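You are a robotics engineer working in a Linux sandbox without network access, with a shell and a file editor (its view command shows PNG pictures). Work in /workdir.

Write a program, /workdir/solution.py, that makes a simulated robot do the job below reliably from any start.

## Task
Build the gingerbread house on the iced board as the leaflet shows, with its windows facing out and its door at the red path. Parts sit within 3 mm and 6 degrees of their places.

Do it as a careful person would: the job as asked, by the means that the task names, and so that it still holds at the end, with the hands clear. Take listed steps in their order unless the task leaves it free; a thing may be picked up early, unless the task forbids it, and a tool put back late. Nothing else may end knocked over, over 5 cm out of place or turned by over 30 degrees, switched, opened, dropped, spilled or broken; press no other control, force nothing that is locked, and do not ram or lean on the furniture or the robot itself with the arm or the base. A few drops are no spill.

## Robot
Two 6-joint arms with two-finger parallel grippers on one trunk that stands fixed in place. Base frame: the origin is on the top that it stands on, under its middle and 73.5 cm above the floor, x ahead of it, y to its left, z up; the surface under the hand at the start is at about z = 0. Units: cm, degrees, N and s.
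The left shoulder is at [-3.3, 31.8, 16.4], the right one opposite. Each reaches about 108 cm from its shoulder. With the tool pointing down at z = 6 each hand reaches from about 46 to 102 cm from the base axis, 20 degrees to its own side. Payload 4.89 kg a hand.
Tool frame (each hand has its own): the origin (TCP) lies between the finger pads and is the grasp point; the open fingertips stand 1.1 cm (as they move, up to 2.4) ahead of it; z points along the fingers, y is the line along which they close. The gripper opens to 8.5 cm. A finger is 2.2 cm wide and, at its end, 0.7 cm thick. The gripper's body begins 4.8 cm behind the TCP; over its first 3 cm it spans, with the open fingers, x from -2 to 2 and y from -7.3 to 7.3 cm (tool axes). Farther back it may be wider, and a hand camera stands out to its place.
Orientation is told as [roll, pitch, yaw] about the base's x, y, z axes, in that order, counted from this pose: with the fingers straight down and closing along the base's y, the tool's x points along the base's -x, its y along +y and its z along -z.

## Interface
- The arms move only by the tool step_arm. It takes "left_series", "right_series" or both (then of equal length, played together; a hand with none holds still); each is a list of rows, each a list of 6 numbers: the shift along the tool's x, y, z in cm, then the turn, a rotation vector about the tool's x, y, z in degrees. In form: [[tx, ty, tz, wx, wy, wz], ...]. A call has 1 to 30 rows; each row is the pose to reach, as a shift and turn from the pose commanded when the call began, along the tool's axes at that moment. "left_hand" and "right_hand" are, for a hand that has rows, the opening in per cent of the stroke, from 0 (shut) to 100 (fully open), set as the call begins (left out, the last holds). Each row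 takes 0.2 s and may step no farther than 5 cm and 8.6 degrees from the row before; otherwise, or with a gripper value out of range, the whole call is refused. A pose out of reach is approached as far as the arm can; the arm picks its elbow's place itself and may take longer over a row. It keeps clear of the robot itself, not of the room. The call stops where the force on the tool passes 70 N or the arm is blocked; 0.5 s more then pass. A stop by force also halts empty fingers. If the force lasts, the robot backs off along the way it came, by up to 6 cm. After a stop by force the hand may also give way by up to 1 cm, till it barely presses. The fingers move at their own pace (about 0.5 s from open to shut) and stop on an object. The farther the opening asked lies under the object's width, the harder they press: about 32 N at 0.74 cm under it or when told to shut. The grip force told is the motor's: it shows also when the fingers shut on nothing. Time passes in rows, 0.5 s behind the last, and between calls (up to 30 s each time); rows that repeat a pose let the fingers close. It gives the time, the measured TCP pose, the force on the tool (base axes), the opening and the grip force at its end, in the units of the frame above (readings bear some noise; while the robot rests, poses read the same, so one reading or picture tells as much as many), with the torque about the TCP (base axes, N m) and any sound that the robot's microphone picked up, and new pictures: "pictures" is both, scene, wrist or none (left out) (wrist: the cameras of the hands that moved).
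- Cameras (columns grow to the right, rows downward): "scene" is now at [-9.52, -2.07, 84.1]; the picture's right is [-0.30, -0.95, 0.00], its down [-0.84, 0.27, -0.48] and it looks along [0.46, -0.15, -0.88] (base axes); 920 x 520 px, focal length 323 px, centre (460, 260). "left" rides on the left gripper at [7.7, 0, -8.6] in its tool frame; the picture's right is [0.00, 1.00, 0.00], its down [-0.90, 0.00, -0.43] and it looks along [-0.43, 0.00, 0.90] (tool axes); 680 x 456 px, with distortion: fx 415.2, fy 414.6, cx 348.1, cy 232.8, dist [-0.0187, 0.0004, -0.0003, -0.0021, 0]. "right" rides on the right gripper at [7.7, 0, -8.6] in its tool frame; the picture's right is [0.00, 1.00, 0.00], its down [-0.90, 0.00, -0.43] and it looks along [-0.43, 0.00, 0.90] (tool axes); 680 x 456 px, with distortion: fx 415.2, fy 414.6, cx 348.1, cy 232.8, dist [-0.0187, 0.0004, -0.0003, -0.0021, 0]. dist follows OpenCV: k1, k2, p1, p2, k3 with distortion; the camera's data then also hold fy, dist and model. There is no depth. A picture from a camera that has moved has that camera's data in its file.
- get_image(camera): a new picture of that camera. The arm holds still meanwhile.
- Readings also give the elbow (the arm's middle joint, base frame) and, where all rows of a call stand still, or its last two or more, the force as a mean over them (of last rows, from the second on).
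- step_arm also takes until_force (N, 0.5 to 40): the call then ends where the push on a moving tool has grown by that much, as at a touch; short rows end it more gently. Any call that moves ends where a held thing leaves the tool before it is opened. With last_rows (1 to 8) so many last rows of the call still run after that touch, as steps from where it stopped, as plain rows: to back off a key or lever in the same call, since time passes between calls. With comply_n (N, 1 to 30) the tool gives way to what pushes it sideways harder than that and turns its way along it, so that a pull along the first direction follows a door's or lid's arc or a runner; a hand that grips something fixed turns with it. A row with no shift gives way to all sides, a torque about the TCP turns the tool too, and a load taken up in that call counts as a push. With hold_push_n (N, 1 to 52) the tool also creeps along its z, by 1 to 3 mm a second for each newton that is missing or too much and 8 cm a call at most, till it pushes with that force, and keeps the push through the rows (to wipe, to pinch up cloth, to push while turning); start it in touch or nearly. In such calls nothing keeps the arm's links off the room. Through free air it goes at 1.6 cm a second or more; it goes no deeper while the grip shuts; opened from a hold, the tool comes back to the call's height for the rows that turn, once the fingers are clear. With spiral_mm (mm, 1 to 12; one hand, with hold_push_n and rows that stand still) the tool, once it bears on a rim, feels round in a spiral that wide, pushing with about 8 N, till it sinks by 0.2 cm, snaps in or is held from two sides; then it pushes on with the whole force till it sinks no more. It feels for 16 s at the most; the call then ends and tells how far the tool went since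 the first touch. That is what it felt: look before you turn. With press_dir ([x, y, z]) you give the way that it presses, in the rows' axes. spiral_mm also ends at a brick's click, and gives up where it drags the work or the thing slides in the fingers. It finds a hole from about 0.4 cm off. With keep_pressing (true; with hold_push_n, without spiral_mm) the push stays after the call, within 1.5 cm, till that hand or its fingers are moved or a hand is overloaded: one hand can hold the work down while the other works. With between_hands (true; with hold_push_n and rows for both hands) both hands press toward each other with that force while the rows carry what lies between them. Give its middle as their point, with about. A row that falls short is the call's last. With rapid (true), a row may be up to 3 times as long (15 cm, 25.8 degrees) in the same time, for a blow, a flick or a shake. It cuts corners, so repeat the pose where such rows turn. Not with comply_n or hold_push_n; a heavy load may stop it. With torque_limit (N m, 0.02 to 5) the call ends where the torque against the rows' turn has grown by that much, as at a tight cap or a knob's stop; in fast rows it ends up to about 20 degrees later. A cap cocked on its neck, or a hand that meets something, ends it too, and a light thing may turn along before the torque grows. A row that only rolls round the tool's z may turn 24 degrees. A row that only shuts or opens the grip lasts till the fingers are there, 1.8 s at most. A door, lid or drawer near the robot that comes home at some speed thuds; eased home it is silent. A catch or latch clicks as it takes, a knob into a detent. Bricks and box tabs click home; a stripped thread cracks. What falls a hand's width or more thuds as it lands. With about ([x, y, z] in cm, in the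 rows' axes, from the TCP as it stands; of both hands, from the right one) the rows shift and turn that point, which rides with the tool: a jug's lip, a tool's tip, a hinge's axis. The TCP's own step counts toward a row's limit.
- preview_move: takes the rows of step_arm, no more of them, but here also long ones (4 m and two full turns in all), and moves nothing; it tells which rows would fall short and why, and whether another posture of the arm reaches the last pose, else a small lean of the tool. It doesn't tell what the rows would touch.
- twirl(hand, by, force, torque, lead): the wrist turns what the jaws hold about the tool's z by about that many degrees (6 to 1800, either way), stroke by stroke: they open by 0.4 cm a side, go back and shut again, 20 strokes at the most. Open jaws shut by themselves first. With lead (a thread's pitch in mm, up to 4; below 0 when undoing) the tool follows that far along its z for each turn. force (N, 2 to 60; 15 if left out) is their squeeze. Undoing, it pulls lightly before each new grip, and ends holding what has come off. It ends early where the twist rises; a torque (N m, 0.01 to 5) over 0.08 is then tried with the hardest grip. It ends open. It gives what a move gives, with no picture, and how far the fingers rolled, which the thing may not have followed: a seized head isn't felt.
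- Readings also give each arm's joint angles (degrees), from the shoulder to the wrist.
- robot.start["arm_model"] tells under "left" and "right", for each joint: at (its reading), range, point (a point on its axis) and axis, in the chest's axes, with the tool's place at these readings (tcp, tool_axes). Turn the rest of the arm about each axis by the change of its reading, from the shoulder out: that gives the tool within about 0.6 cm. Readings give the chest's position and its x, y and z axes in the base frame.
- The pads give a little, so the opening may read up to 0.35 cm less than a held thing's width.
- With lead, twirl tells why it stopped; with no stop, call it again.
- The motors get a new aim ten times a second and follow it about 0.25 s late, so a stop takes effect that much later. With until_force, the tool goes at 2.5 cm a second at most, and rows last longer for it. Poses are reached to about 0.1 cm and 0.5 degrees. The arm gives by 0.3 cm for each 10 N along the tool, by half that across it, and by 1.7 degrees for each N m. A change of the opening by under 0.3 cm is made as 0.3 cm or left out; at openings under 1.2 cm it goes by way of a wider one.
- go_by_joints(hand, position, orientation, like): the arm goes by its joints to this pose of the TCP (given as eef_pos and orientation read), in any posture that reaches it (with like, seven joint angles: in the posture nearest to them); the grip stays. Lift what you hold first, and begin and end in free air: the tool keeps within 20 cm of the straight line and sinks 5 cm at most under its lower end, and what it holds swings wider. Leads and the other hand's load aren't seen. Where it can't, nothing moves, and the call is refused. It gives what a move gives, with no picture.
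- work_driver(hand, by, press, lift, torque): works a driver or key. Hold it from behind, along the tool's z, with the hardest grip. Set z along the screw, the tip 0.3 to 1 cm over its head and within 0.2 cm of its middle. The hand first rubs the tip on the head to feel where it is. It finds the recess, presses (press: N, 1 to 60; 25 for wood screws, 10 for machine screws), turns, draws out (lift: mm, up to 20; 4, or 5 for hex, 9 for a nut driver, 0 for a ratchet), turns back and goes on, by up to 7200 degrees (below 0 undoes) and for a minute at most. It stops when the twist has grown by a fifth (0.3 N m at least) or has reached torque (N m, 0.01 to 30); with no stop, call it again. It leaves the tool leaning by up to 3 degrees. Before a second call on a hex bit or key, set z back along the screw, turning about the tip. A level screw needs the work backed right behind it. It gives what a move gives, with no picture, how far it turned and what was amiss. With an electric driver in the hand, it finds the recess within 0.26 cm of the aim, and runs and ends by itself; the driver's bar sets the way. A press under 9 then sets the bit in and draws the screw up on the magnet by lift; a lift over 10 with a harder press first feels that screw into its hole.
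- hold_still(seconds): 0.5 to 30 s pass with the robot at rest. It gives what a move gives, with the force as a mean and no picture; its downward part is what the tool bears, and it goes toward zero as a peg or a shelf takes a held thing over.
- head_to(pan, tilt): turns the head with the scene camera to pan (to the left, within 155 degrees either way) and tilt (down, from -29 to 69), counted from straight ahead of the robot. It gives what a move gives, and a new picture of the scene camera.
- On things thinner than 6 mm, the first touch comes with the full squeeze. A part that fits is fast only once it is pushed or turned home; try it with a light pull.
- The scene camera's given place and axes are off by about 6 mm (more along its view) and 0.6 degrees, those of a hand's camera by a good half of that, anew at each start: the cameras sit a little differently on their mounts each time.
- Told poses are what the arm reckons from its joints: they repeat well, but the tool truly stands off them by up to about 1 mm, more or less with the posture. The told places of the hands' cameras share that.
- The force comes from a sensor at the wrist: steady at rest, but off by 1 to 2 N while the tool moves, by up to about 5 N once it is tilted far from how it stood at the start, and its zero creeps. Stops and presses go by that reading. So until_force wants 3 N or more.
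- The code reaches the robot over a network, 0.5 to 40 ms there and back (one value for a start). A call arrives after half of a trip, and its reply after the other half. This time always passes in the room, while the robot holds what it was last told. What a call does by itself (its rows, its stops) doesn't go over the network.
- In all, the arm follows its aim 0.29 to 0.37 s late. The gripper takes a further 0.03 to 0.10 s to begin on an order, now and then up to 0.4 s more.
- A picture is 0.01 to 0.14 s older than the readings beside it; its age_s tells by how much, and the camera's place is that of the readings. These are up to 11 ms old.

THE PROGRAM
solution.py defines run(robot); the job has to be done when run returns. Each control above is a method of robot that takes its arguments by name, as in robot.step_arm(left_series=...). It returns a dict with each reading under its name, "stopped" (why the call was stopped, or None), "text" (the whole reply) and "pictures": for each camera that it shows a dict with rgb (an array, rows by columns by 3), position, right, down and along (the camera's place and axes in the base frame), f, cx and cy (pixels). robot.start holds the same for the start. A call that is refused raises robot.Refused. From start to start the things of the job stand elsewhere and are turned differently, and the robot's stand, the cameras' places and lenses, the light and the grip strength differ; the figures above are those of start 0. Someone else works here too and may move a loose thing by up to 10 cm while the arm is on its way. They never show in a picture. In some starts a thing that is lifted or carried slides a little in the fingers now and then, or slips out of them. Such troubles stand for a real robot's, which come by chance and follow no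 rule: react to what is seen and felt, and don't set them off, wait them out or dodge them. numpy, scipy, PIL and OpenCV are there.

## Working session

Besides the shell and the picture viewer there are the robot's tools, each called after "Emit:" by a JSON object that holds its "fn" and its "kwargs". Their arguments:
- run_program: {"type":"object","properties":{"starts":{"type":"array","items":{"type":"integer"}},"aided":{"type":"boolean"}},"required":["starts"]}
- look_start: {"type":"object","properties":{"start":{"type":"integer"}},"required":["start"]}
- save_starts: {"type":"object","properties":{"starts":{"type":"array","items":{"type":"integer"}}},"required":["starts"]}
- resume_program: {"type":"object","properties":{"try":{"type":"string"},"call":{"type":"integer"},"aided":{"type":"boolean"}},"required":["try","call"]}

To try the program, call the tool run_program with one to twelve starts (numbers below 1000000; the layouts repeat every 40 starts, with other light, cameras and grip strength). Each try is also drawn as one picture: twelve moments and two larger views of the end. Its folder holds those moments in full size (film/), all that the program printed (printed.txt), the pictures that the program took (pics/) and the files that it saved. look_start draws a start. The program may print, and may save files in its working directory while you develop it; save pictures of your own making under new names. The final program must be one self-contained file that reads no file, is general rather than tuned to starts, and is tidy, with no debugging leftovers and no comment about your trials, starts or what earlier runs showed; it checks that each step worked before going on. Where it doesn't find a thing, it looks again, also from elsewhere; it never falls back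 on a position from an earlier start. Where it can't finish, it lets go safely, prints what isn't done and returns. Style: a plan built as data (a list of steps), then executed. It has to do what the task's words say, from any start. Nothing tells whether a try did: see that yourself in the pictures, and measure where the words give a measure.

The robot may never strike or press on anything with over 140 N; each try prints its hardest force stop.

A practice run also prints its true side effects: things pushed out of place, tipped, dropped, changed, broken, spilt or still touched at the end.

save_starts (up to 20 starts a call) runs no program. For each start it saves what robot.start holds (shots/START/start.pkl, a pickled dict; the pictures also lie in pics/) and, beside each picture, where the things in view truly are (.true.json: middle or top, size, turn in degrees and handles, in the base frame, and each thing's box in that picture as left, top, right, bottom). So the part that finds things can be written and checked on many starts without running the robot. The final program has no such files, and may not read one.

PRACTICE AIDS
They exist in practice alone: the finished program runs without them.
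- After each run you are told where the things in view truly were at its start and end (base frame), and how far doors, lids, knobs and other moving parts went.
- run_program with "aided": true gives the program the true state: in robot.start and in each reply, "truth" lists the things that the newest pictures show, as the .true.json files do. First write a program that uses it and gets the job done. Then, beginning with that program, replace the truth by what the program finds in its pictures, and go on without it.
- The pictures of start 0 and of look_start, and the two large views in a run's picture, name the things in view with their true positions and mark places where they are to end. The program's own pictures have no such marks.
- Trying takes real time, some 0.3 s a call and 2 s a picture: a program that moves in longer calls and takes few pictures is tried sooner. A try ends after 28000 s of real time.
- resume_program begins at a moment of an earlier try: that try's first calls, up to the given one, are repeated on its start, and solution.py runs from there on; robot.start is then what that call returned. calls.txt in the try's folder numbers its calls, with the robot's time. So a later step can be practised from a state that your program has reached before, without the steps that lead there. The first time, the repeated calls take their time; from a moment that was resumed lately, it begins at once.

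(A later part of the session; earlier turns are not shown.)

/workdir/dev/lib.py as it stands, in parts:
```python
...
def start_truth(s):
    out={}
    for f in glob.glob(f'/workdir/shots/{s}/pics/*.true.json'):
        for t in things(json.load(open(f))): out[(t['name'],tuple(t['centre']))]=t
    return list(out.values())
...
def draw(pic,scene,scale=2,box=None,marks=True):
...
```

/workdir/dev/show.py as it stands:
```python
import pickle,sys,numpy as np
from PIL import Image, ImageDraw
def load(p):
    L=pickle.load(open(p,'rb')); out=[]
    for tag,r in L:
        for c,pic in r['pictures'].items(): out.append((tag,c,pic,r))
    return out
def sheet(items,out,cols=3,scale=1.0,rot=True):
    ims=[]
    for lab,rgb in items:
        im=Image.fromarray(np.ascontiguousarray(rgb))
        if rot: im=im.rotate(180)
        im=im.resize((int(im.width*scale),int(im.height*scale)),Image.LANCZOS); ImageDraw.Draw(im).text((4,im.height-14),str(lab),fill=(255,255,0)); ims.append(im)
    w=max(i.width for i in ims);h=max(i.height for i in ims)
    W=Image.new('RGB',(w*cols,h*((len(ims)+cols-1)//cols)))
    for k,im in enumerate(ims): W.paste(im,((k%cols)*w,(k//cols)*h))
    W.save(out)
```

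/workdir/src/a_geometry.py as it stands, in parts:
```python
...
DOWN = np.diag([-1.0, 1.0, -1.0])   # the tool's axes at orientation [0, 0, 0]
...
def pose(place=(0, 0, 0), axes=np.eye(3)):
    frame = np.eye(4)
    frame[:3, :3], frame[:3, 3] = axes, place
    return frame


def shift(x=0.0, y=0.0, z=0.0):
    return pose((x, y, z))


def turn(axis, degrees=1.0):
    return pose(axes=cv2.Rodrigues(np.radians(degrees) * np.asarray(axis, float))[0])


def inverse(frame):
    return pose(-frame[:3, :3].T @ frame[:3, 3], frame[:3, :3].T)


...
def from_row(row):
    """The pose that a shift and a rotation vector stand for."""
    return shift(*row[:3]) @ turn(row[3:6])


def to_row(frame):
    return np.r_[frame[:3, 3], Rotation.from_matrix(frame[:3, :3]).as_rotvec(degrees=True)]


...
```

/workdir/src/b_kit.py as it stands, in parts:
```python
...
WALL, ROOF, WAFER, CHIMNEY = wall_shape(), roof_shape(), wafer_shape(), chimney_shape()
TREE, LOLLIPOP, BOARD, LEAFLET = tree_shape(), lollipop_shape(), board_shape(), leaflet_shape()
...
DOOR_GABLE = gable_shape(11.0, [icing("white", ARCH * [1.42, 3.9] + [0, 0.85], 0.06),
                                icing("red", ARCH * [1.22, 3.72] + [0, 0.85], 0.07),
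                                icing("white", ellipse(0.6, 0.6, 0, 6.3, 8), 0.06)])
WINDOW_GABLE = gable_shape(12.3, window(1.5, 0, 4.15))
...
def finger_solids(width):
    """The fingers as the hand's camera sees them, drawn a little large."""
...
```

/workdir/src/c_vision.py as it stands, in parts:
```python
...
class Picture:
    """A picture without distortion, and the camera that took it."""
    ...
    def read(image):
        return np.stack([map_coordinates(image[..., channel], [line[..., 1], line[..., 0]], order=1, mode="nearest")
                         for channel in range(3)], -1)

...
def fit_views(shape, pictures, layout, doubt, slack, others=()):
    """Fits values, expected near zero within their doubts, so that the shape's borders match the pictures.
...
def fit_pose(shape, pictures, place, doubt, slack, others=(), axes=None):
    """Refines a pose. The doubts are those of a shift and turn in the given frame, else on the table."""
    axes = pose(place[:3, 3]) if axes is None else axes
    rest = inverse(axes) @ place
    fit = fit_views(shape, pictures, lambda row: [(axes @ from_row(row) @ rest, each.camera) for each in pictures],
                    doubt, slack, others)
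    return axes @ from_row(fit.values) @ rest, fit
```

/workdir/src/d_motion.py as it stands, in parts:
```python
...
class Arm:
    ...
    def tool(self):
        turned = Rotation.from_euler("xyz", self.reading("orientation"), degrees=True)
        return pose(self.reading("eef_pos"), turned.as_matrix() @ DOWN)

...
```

```bash
cd /workdir && cat >> dev/lib.py <<'EOF'
def tool_of(r,side): return pose(r[side+'_eef_pos'],Rotation.from_euler('xyz',r[side+'_orientation'],degrees=True).as_matrix()@DOWN)
def wpic(d,mount=None,tint=None):
    tag,c,pic,r=d; p=Picture(pic); p.tool=tool_of(r,c)
    if mount is not None: p.camera=p.tool@mount
    if tint is not None: p.tint=tint
    p.cover=[(finger_solids(r[c+'_grip_width']),p.tool)]
    return p
EOF
cat > dev/t1.py <<'EOF'
exec(open('/workdir/dev/lib.py').read())
D=load('runs/005_start0/log.pkl')
B0=shift(38.4,-15.0,0)@turn(Z,-89)
M={}
for side,idx in (('left',range(0,9)),('left',[0,1,3,4,7]),('left',range(0,15)),('right',range(20,28)),('right',[20,21,23,24,27])):
    P=[wpic(D[i]) for i in idx]; m0=inverse(P[0].tool)@P[0].camera
    tint=max(((p.table,p.tint) for p in P),key=lambda s:s[0])[1]
    for p in P: p.tint=tint
    t=time.process_time()
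    fit=fit_views(BOARD,P,lambda v:[(B0@from_row(v[:6]),p.tool@m0@from_row(v[6:])) for p in P],[1,1,.08,.1,.1,3,.4,.4,.4,.5,.5,.5],1.2)
    B=B0@from_row(fit.values[:6])
    print(side,len(P),to_row(B),fit.values[6:],fit.share,fit.count,round(time.process_time()-t,1)); print('   ',fit.doubt)
    M[side]=(m0@from_row(fit.values[6:]),B,tint)
pickle.dump(M,open('/tmp/m0.pkl','wb'))
p=wpic(D[13],M['left'][0],M['left'][2]); Image.fromarray(draw(p,[(BOARD,M['left'][1])])).save('/tmp/a.png')
EOF
python dev/t1.py
```

```text
left 9 [ 38.09  -15.314   0.092  -0.015  -0.047 -90.578] [-0.141 -0.297 -0.067 -0.258  0.246  0.144] 0.7333222976328423 6041 2.4
    [0.002 0.002 0.009 0.033 0.026 0.088 0.014 0.01  0.009 0.025 0.032 0.085]
left 5 [ 38.093 -15.322   0.126  -0.05    0.075 -90.989] [-0.019 -0.194 -0.084 -0.067 -0.024  0.477] 0.7536366450015475 3231 1.4
    [0.003 0.002 0.019 0.052 0.037 0.208 0.037 0.02  0.019 0.042 0.084 0.196]
left 15 [ 38.091 -15.317   0.086  -0.051   0.021 -90.435] [-0.115 -0.261 -0.063 -0.174  0.193 -0.024] 0.7403211614606248 9092 4.1
    [0.002 0.002 0.01  0.025 0.02  0.012 0.005 0.005 0.01  0.013 0.012 0.012]
right 8 [ 38.122 -15.235   0.008   0.116   0.094 -90.547] [ 0.329 -0.151  0.041  0.349 -0.208  0.563] 0.7373513404555533 4961 2.2
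    [0.002 0.002 0.012 0.039 0.031 0.123 0.028 0.017 0.012 0.035 0.064 0.111]
right 5 [ 38.113 -15.24    0.054   0.13    0.076 -90.902] [ 0.397 -0.092  0.001  0.441 -0.368  0.908] 0.7556046731922955 3167 1.3
    [0.003 0.002 0.02  0.053 0.037 0.217 0.038 0.02  0.02  0.042 0.089 0.204]
```

```bash
cd /workdir && cat > dev/t2.py <<'EOF'
exec(open('/workdir/dev/lib.py').read())
D=load('runs/005_start0/log.pkl')
P=[wpic(D[i]) for i in range(15)]; m0=inverse(P[0].tool)@P[0].camera
tint=max(((p.table,p.tint) for p in P),key=lambda s:s[0])[1]
mount=m0@from_row([-0.115,-0.261,-0.063,-0.174,0.193,-0.024])
ims=[]
for name,sh,i,T in (('wall',WALL,36,shift(28.5,6.5,.4)@turn(Z,-90)),('door',DOOR_GABLE,42,shift(40.5,6.5,.4)@turn(Z,-90)),('window',WINDOW_GABLE,47,shift(46.5,6.5,.4)@turn(Z,-90)),('wafer',WAFER,52,shift(16.3,-5.9,0)@turn(Z,-91)),('chim',CHIMNEY,57,shift(21.3,-13.6,0)@turn(Z,-3))):
    p=wpic(D[i],mount,tint); t=time.process_time()
    T1,f=fit_pose(sh,[p],T,[.3,.3,.03,.3,.3,2],.5)
    print(name,D[i][0],'open',to_row(T1),f.doubt,round(f.share,2),f.count,round(time.process_time()-t,2))
    ims.append(draw(p,[(sh,T1)],1))
    held=inverse(wpic(D[i+1]).tool)@T1
    print('   held guess',to_row(held))
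    for j in (1,2):
        p=wpic(D[i+j],mount,tint); 
        T2,f=fit_pose(sh,[p],p.tool@held,[.2,.05,.2,1,3,1],.4,axes=p.tool)
        print('   ',to_row(inverse(p.tool)@T2),f.values,f.doubt,round(f.share,2),f.count)
        ims.append(draw(p,[(sh,T2)],1))
sheet([(k,i) for k,i in enumerate(ims)],'/tmp/a.png',3,.9)
EOF
python dev/t2.py
```

```text
wall wall open [ 28.503   6.545   0.397   0.111  -0.076 -90.017] [0.015 0.021 0.028 0.188 0.141 0.075] 0.61 170 0.04
   held guess [   0.044   -0.018    5.183    0.026 -179.877    0.345]
    [   0.044   -0.023    5.165    0.133 -179.926    0.674] [ 0.004 -0.025 -0.018 -0.21  -0.049  0.068] [0.044 0.025 0.125 0.247 0.461 0.277] 0.39 129
    [ -0.031  -0.056   5.191   0.332 179.725   0.082] [-0.039 -0.014  0.007  0.272 -0.397 -0.228] [0.062 0.022 0.183 0.163 0.476 0.276] 0.54 118
door door open [ 40.503   6.478   0.396  -0.019   0.124 -90.075] [0.028 0.02  0.029 0.279 0.156 0.185] 0.6 168 0.04
   held guess [  -0.008    0.063    7.814    0.275 -179.832   -0.143]
    [   0.009   -0.085    7.81     0.176 -179.843   -1.596] [ 0.019 -0.022 -0.005  0.926 -0.016 -0.064] [0.165 0.035 0.187 0.184 1.37  0.382] 0.47 101
    [ -0.668   0.069   7.795   0.319 177.246  -0.378] [-0.263 -0.041 -0.008 -0.331 -2.92  -0.383] [0.13  0.032 0.198 0.19  1.317 0.489] 0.55 115
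window window open [ 46.508   6.509   0.398   0.008   0.096 -90.096] [0.036 0.021 0.03  0.282 0.199 0.217] 0.43 168 0.04
   held guess [ -0.066   0.035   8.242  -0.151 179.965   0.559]
    [ -0.057  -0.105   8.199  -0.065 179.919   1.985] [ 0.014 -0.009 -0.043  0.908 -0.035 -0.055] [0.163 0.04  0.193 0.238 1.272 0.433] 0.39 100
    [   0.071    0.074    8.219    0.202 -179.39     0.106] [ 0.044 -0.022 -0.024 -0.424  0.643  0.034] [0.173 0.022 0.182 0.495 2.626 0.445] 0.22 122
wafer wafer open [ 16.333  -5.915   0.012  -0.062   0.075 -91.296] [0.009 0.007 0.019 0.28  0.241 0.05 ] 0.91 184 0.04
   held guess [  -0.148   -0.196    2.807 -126.849  127.302   -0.243]
    [  -0.231   -0.275    2.847 -124.173  128.772   -0.305] [-0.046 -0.057  0.044  0.558 -0.61  -1.878] [0.055 0.044 0.142 0.798 1.016 0.544] 0.23 91
    [  -0.206   -0.176    2.749 -126.565  126.429   -1.974] [ 0.007  0.011 -0.055 -0.217 -1.355  0.264] [0.047 0.042 0.121 0.85  0.725 0.72 ] 0.17 92
chim chimney open [ 21.3   -13.617   0.006  -0.083   0.089  -2.394] [0.026 0.012 0.024 0.246 0.277 0.56 ] 0.73 103 0.03
   held guess [  0.008  -0.011   3.544   1.108 179.884   0.45 ]
    [ -0.142   0.003   3.698   0.611 179.262   0.117] [-0.112  0.     0.154 -0.216 -0.625  0.314] [0.041 0.05  0.047 0.883 0.379 0.78 ] 0.85 34
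    [ -0.073  -0.001   3.553   0.752 178.707   0.223] [-0.008  0.     0.01  -0.151 -1.179  0.221] [0.118 0.05  0.159 0.937 0.609 0.857] 0.47 34
```

View /tmp/a.png

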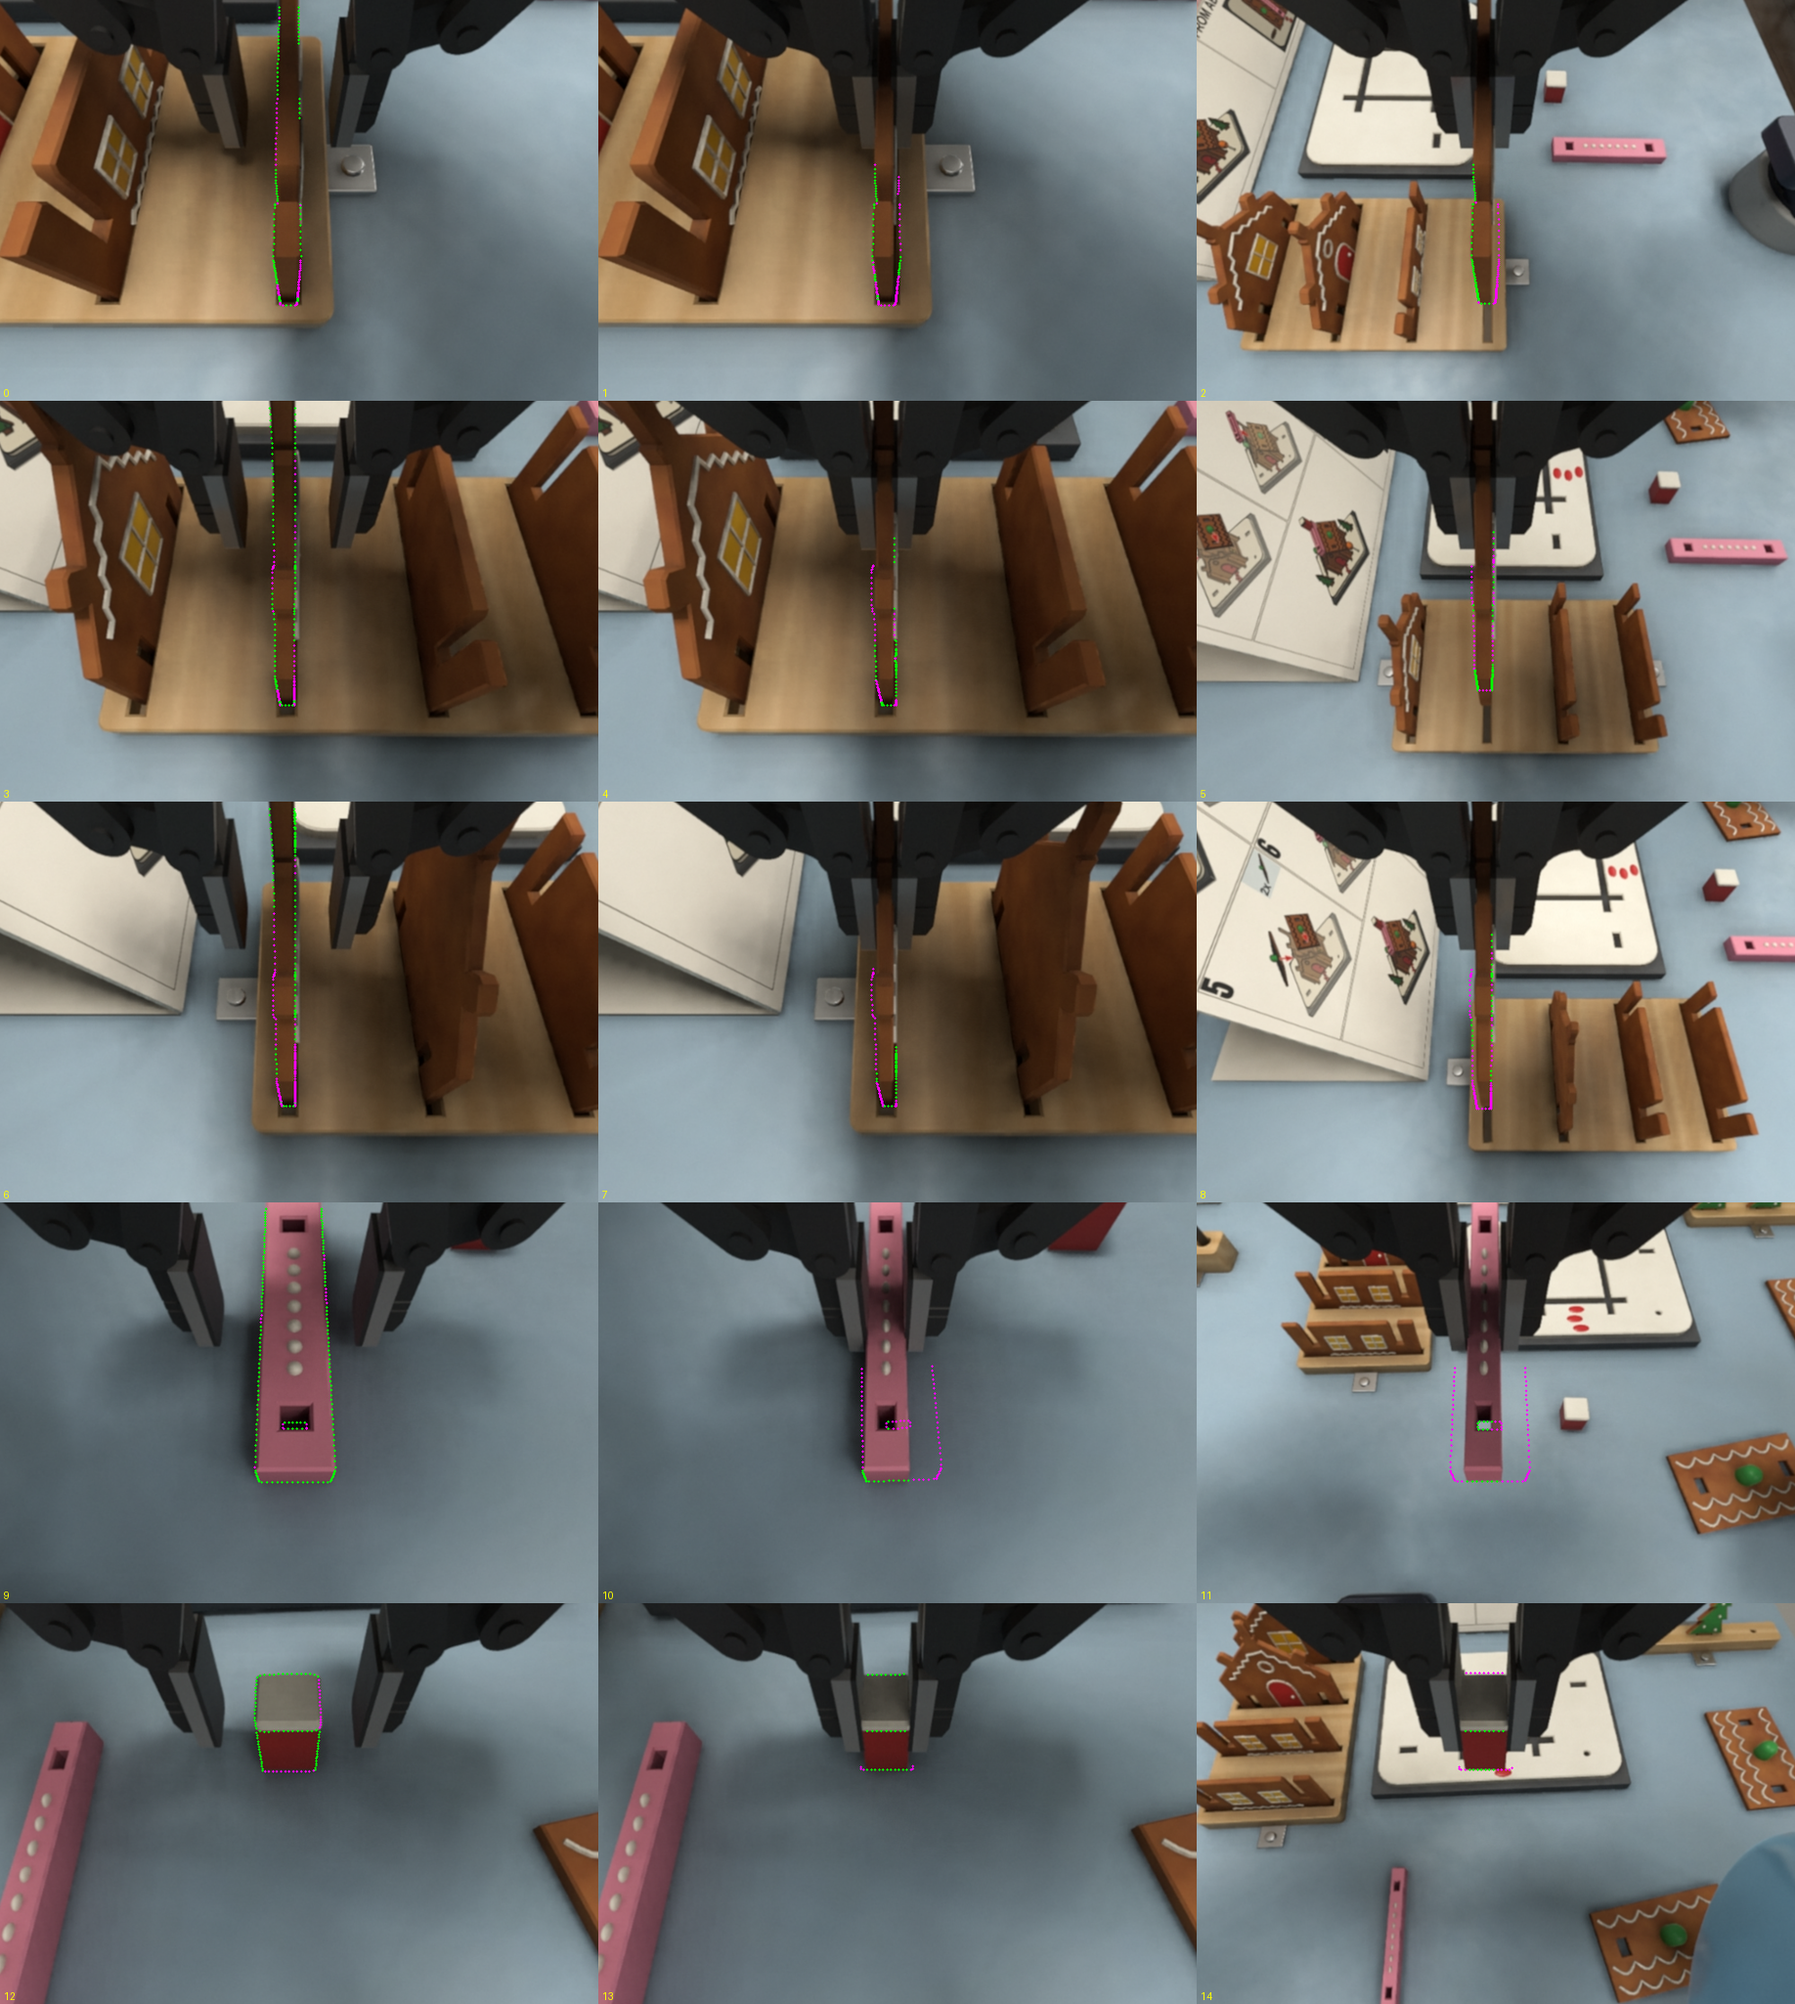

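```bash
cd /workdir && cat > dev/t3.py <<'EOF'
exec(open('/workdir/dev/lib.py').read())
D=load('runs/005_start0/log.pkl')
ims=[]
for i in (36,37,38,42,43,44,47,48,49):
    im=D[i][2]['rgb'][80:400,300:400]; ims.append((f"{i} {D[i][3]['left_grip_width']} {D[i][3]['left_finger_force']}",cv2.resize(im,None,fx=2.2,fy=2.2,interpolation=cv2.INTER_CUBIC)))
sheet(ims,'/tmp/a.png',9,1)
EOF
python dev/t3.py; cat runs/005_start0/printed.txt | tail -30
```

```text
[ 0.   -0.07 -0.03 -0.13  0.   -0.09]
[-0.02  0.03 -0.03 -0.2   0.1   0.  ]
[ 0.01 -0.02 -0.04  0.28 -0.1   0.1 ]
STOP None ['right hand out of reach, approached as far as the arm can: row 1 (row 1: joint 6 at its end (1 is at the shoulder); short by 0.1 cm and 4.0 degrees)']
wall 0.44 28.5 [-0.4, 0.4, 0.8]
wall 0.44 [-1.09, 0.61, 0.0]
STOP stopped in row 6 (left hand): the force on the tool changed by as much as was asked; the commanded pose now lies on the row's line, as far along as the tool got []
back [28.56, 6.5, 5.96] [0.3, 0.2, 0.6]
door 0.48 28.9 [-0.2, 0.6, 0.3]
door 0.48 [-0.28, 0.4, -0.44]
STOP stopped in row 6 (left hand): the force on the tool changed by as much as was asked; the commanded pose now lies on the row's line, as far along as the tool got []
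back [40.53, 6.43, 8.24] [-0.5, 0.4, 1.2]
window 0.48 28.9 [-0.4, 0.2, -0.1]
window 0.48 [-0.2, 0.52, -0.78]
STOP stopped in row 6 (left hand): the force on the tool changed by as much as was asked; the commanded pose now lies on the row's line, as far along as the tool got []
back [46.41, 6.53, 8.66] [-0.7, 0.6, 1.1]
wafer 1.28 31.5 [0.4, 0.6, -0.2]
wafer 1.08 [-0.86, 0.75, -0.15]
STOP stopped in row 6 (left hand): the force on the tool changed by as much as was asked; the commanded pose now lies on the row's line, as far along as the tool got []
back [16.21, -5.71, 2.84] [-0.7, 0.4, 1.0]
chimney 1.52 31.4 [-0.8, 0.2, 0.3]
chimney 1.52 [-0.56, 0.53, 0.03]
STOP stopped in row 5 (left hand): the held thing left the tool; the commanded pose is now the measured one []
STOP stopped in row 21 (left hand): the force on the tool changed by as much as was asked; the commanded pose now lies on the row's line, as far along as the tool got []
back [21.33, -13.62, 5.38] [0.4, 0.4, 0.6]
100 8.48
50 4.24
25 2.12
0 0.0
0.56
```

View /tmp/a.png

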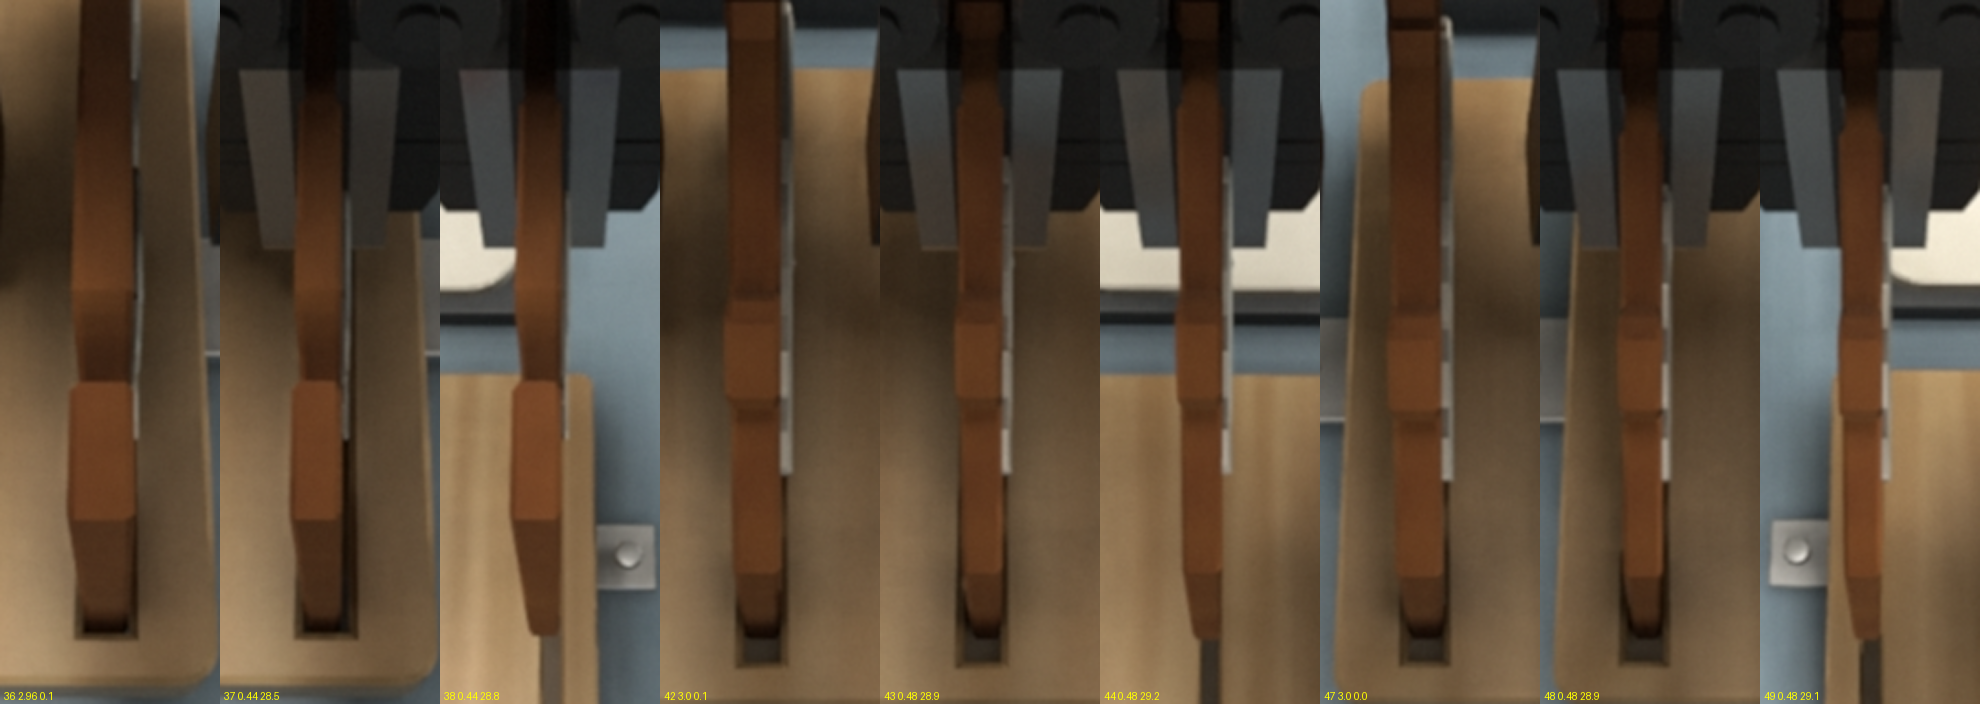

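```bash
cd /workdir && ls runs/003_start2/pics runs/004_start0/pics | head -40; cat > dev/t3.py <<'EOF'
exec(open('/workdir/dev/lib.py').read())
ims=[]
for s in (0,9,31):
    D=load(f'runs/009_start{s}/log.pkl')
    for d in D:
        if d[0] in('scene','survey'): ims.append((f'{s} {d[0]}',d[2]['rgb'][:,120:800] if d[0]=='scene' else d[2]['rgb'][::-1,::-1]))
sheet(ims,'/tmp/a.png',3,.9,False)
EOF
python dev/t3.py
```

```text
runs/003_start2/pics:
000_left.json
000_left.png
000_right.json
000_right.png
000_scene.json
000_scene.png

runs/004_start0/pics:
000_left.json
000_left.png
000_right.json
000_right.png
000_scene.json
000_scene.png
002_left.json
002_left.png
003_left.json
003_left.png
005_left.json
005_left.png
006_left.json
006_left.png
007_left.json
007_left.png
009_left.json
009_left.png
010_left.json
010_left.png
013_left.json
013_left.png
014_left.json
014_left.png
015_left.json
015_left.png
017_left.json
017_left.png
018_left.json
018_left.png
021_left.json
```

View /tmp/a.png

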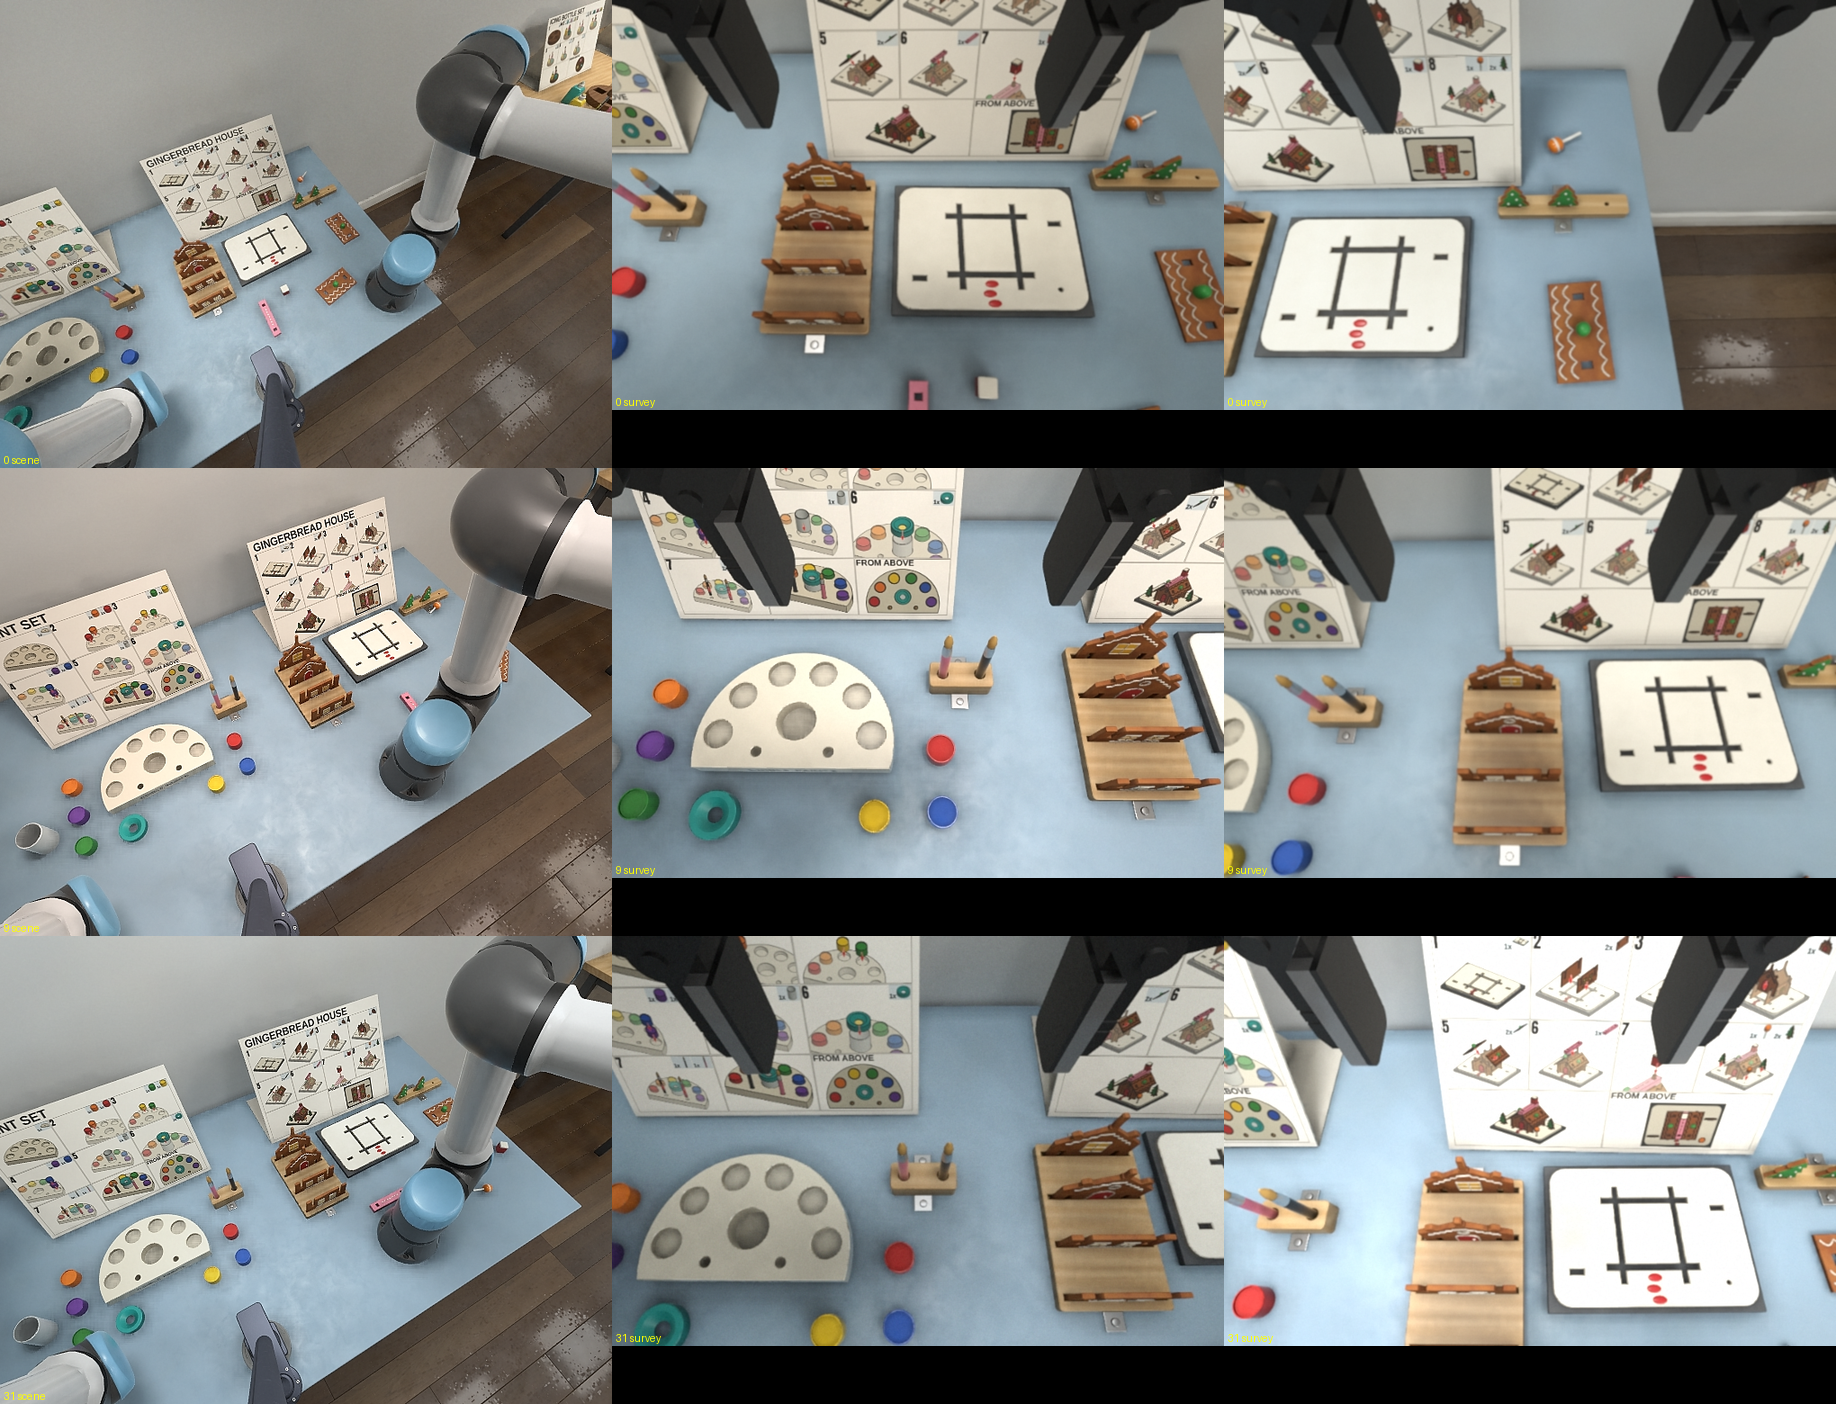

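```bash
cd /workdir && cat > dev/t3.py <<'EOF'
exec(open('/workdir/dev/lib.py').read())
import re
for s in range(40):
    T=start_truth(s); g=lambda n:sorted([t for t in T if t['name']==n],key=lambda t:t['centre'][0])
    f=lambda n:' '.join(f"({t['centre'][0]:.0f},{t['centre'][1]:.0f},{t['yaw']:.0f})" for t in g(n)) or '-'
    print(s,'W',f('gingerbread wall')[:14].split(' ')[0],'B',f('iced stone board'),'L',f('gingerbread leaflet'),'T',f('biscuit tree'),'R',f('gingerbread roof'),'w',f('pink ridge wafer'),'c',f('red chimney'),'l',f('orange lollipop'))
EOF
python dev/t3.py
```

```text
0 W (28,6,-90) B (38,-15,-90) L (62,-14,-90) T (48,-40,-90) (48,-34,-90) R (15,-28,-170) (32,-42,93) w (16,-6,-91) c (21,-14,-3) l (59,-41,-156)
1 W (24,12,-90) B (35,-11,-90) L (58,-10,-89) T (44,-36,-90) (44,-29,-90) R (5,-24,36) (31,-33,-137) w (17,-6,148) c (20,-22,16) l -
2 W (28,12,-90) B (35,-19,91) L (63,-11,-89) T (48,-36,-90) (48,-29,-90) R (19,-16,169) (21,-39,-83) w (17,-27,86) c (29,-2,-41) l (53,-37,74)
3 W (24,12,-90) B (35,-10,-91) L (57,-12,-91) T (44,-36,-90) (44,-29,-90) R (4,-29,-106) (30,-34,169) w (17,-15,-88) c (14,-9,167) l (56,-40,155)
4 W (24,12,-90) B (34,-12,-91) L (56,-9,-91) T (44,-36,-90) (44,-29,-90) R (10,-26,-24) (54,-38,-62) w (11,12,52) c (15,-5,-114) l (27,-34,-42)
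5 W (24,12,-90) B (35,-10,-96) L (58,-12,-91) T (44,-36,-90) (44,-29,-90) R (11,-28,-177) (28,-35,80) w (11,-16,-121) c (38,-32,31) l (55,-37,-118)
6 W (28,6,-90) B (41,-17,-91) L (63,-16,-90) T (48,-40,-90) (48,-34,-90) R (22,-29,-138) (39,-38,179) w (14,-9,-68) c - l -
7 W (24,-18,-90) B (36,-39,-88) L - T (44,-66,-90) (44,-59,-90) R (12,-65,-108) (33,-71,160) w (20,-40,-5) c (17,-22,16) l -
8 W (28,-14,-90) B (39,-37,-92) L (61,-28,-88) T (48,-60,-90) (48,-54,-90) R (11,-56,146) (36,-59,175) w (23,-34,159) c (36,-69,-18) l -
9 W (28,-34,-90) B (42,-57,-89) L - T (48,-80,-90) (48,-74,-90) R (17,-67,118) (20,-83,-138) w - c (30,-86,-107) l (44,-81,20)
10 W (24,12,-90) B (36,-12,-89) L (58,-11,-91) T (44,-36,-90) (44,-29,-90) R (7,-19,-87) (16,-29,102) w (19,-14,-28) c (13,1,-116) l -
11 W (28,6,-90) B (38,-13,-176) L (63,-16,-90) T (48,-40,-90) (48,-34,-90) R (26,-44,-62) (39,-36,-172) w (18,-24,147) c (23,-1,-83) l (41,-47,123)
12 W (28,6,-90) B (41,-16,-86) L (63,-16,-90) T (48,-40,-90) (48,-34,-90) R (18,-19,-173) (36,-40,-177) w (10,1,-172) c (25,-29,-104) l (44,-38,128)
13 W (24,12,-90) B (35,-10,-94) L (57,-24,-90) T (44,-36,-90) (44,-29,-90) R (11,-29,62) (24,-33,-170) w (19,-12,6) c (16,8,-71) l (35,-34,156)
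14 W (28,6,-90) B (40,-16,-92) L (62,-14,-90) T (48,-40,-90) (48,-34,-90) R (33,-37,162) w (18,-21,-173) c (37,-48,-11) l (60,-44,-7)
15 W (28,6,-90) B (42,-15,-89) L (63,-15,-90) T (48,-40,-90) (48,-34,-90) R (17,-31,-146) (34,-38,173) w (20,-9,138) c (41,-40,-59) l -
16 W (18,12,-90) B (31,-11,-91) L (52,-5,-89) T (38,-36,-90) (38,-29,-90) R (1,-15,18) (27,-36,9) w (11,-5,179) c (18,-20,-70) l (11,-27,-123)
17 W (24,12,-90) B (30,-11,-89) L (58,-0,-89) T (44,-36,-90) (44,-29,-90) R (12,-17,37) (30,-35,-91) w - c (31,-41,-174) l (38,-44,-172)
18 W (24,12,-90) B (35,-10,-91) L (58,-11,-90) T (44,-36,-90) (44,-29,-90) R (10,-20,-45) (24,-36,-9) w (14,-4,-83) c (18,2,-113) l (39,-42,169)
19 W (28,6,-90) B (40,-15,-88) L (63,-16,-90) T (48,-40,-90) (48,-34,-90) R (39,-41,167) w (21,-10,-173) c (16,-14,49) l (26,-22,-115)
20 W (28,12,-90) B (40,-10,-89) L (62,-9,-91) T (48,-36,-90) (48,-29,-90) R (26,-34,109) (39,-33,-6) w (18,-5,63) c (21,4,144) l (24,-24,-24)
21 W (28,-4,-90) B (39,-26,-94) L (62,-26,-92) T (48,-50,-90) (48,-44,-90) R (40,-57,-130) w (21,-25,-128) c (8,-20,11) l -
22 W (24,12,-90) B (37,-11,-86) L (58,-12,-89) T (44,-36,-90) (44,-29,-90) R (11,-28,161) (32,-37,103) w (20,-6,-10) c - l (37,-46,41)
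23 W (24,12,-90) B (35,-10,-84) L (57,-12,-90) T (44,-36,-90) (44,-29,-90) R (24,-34,-174) (35,-32,-177) w (17,-16,6) c (13,2,-100) l (52,-38,2)
24 W (28,-14,-90) B (41,-36,-89) L (62,-22,-91) T (48,-60,-90) (48,-54,-90) R (38,-59,138) w (20,-27,46) c (39,-70,-69) l -
25 W (28,6,-90) B (42,-16,-94) L (63,-16,-90) T (48,-40,-90) (48,-34,-90) R (24,-23,142) (32,-42,72) w (15,-4,-84) c - l (60,-44,-19)
26 W (28,6,-90) B (38,-16,-93) L (62,-14,-90) T (48,-40,-90) (48,-34,-90) R (37,-36,-102) w (21,-11,91) c (19,-22,-15) l -
27 W (28,2,-90) B (37,-20,-90) L (61,-21,-92) T (48,-46,-90) (48,-39,-90) R (36,-47,-159) w (21,-16,-128) c (21,-25,38) l (45,-38,-108)
28 W (24,12,-90) B (34,-12,-90) L (56,-6,-92) T (44,-36,-90) (44,-29,-90) R (8,-23,-148) (26,-33,165) w (15,-7,55) c (38,-30,134) l (50,-36,-99)
29 W (28,-14,-90) B (40,-36,-90) L (63,-35,-89) T (48,-60,-90) (48,-54,-90) R (13,-56,56) (30,-62,160) w - c (20,-30,-173) l (44,-66,31)
30 W (28,12,-90) B (41,-10,-85) L (63,-11,-91) T (48,-36,-90) (48,-29,-90) R (38,-38,163) w (19,-4,-14) c (38,-26,48) l (59,-43,118)
31 W (24,-28,-90) B (36,-50,-90) L - T (44,-76,-90) R (17,-63,44) (33,-78,-178) w (16,-44,180) c (14,-82,143) l (6,-67,-19)
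32 W (24,12,-90) B (37,-10,-88) L (58,-11,-90) T (44,-36,-90) (44,-29,-90) R (17,-24,94) (32,-33,-172) w (21,-7,44) c (13,-9,51) l (41,-44,-178)
33 W (28,2,-90) B (41,-20,-91) L (63,-20,-89) T (48,-46,-90) (48,-39,-90) R (18,-21,-49) (36,-42,-19) w (18,-33,-93) c (20,-1,-85) l (57,-50,-142)
34 W (24,2,-90) B (37,-21,-91) L (58,-21,-89) T (44,-46,-90) (44,-39,-90) R (22,-42,-175) (32,-48,-172) w (10,-22,-130) c (22,-32,-122) l (49,-47,-25)
35 W (28,12,-90) B (38,-10,-91) L (62,-11,-91) T (48,-36,-90) (48,-29,-90) R (28,-36,2) (40,-29,79) w (16,-15,155) c (37,-38,-3) l -
36 W (24,12,-90) B (35,-11,-89) L (58,-10,-88) T (44,-36,-90) (44,-29,-90) R (16,-26,-17) (33,-33,159) w (15,-11,-111) c (12,-3,-11) l (36,-44,110)
37 W (24,12,-90) B (35,-11,-94) L (57,-9,-92) T (44,-36,-90) (44,-29,-90) R (12,-25,140) (31,-34,169) w (15,0,-114) c - l (52,-38,52)
38 W (24,12,-90) B (36,-10,-90) L (56,-5,-90) T (44,-36,-90) (44,-29,-90) R (23,-35,180) (34,-41,155) w (16,-11,-164) c (12,-28,-93) l (34,-28,17)
39 W (28,-14,-90) B (41,-35,-91) L - T (48,-60,-90) (48,-54,-90) R (28,-56,-10) w (16,-28,133) c (29,-66,21) l (40,-55,10)
```

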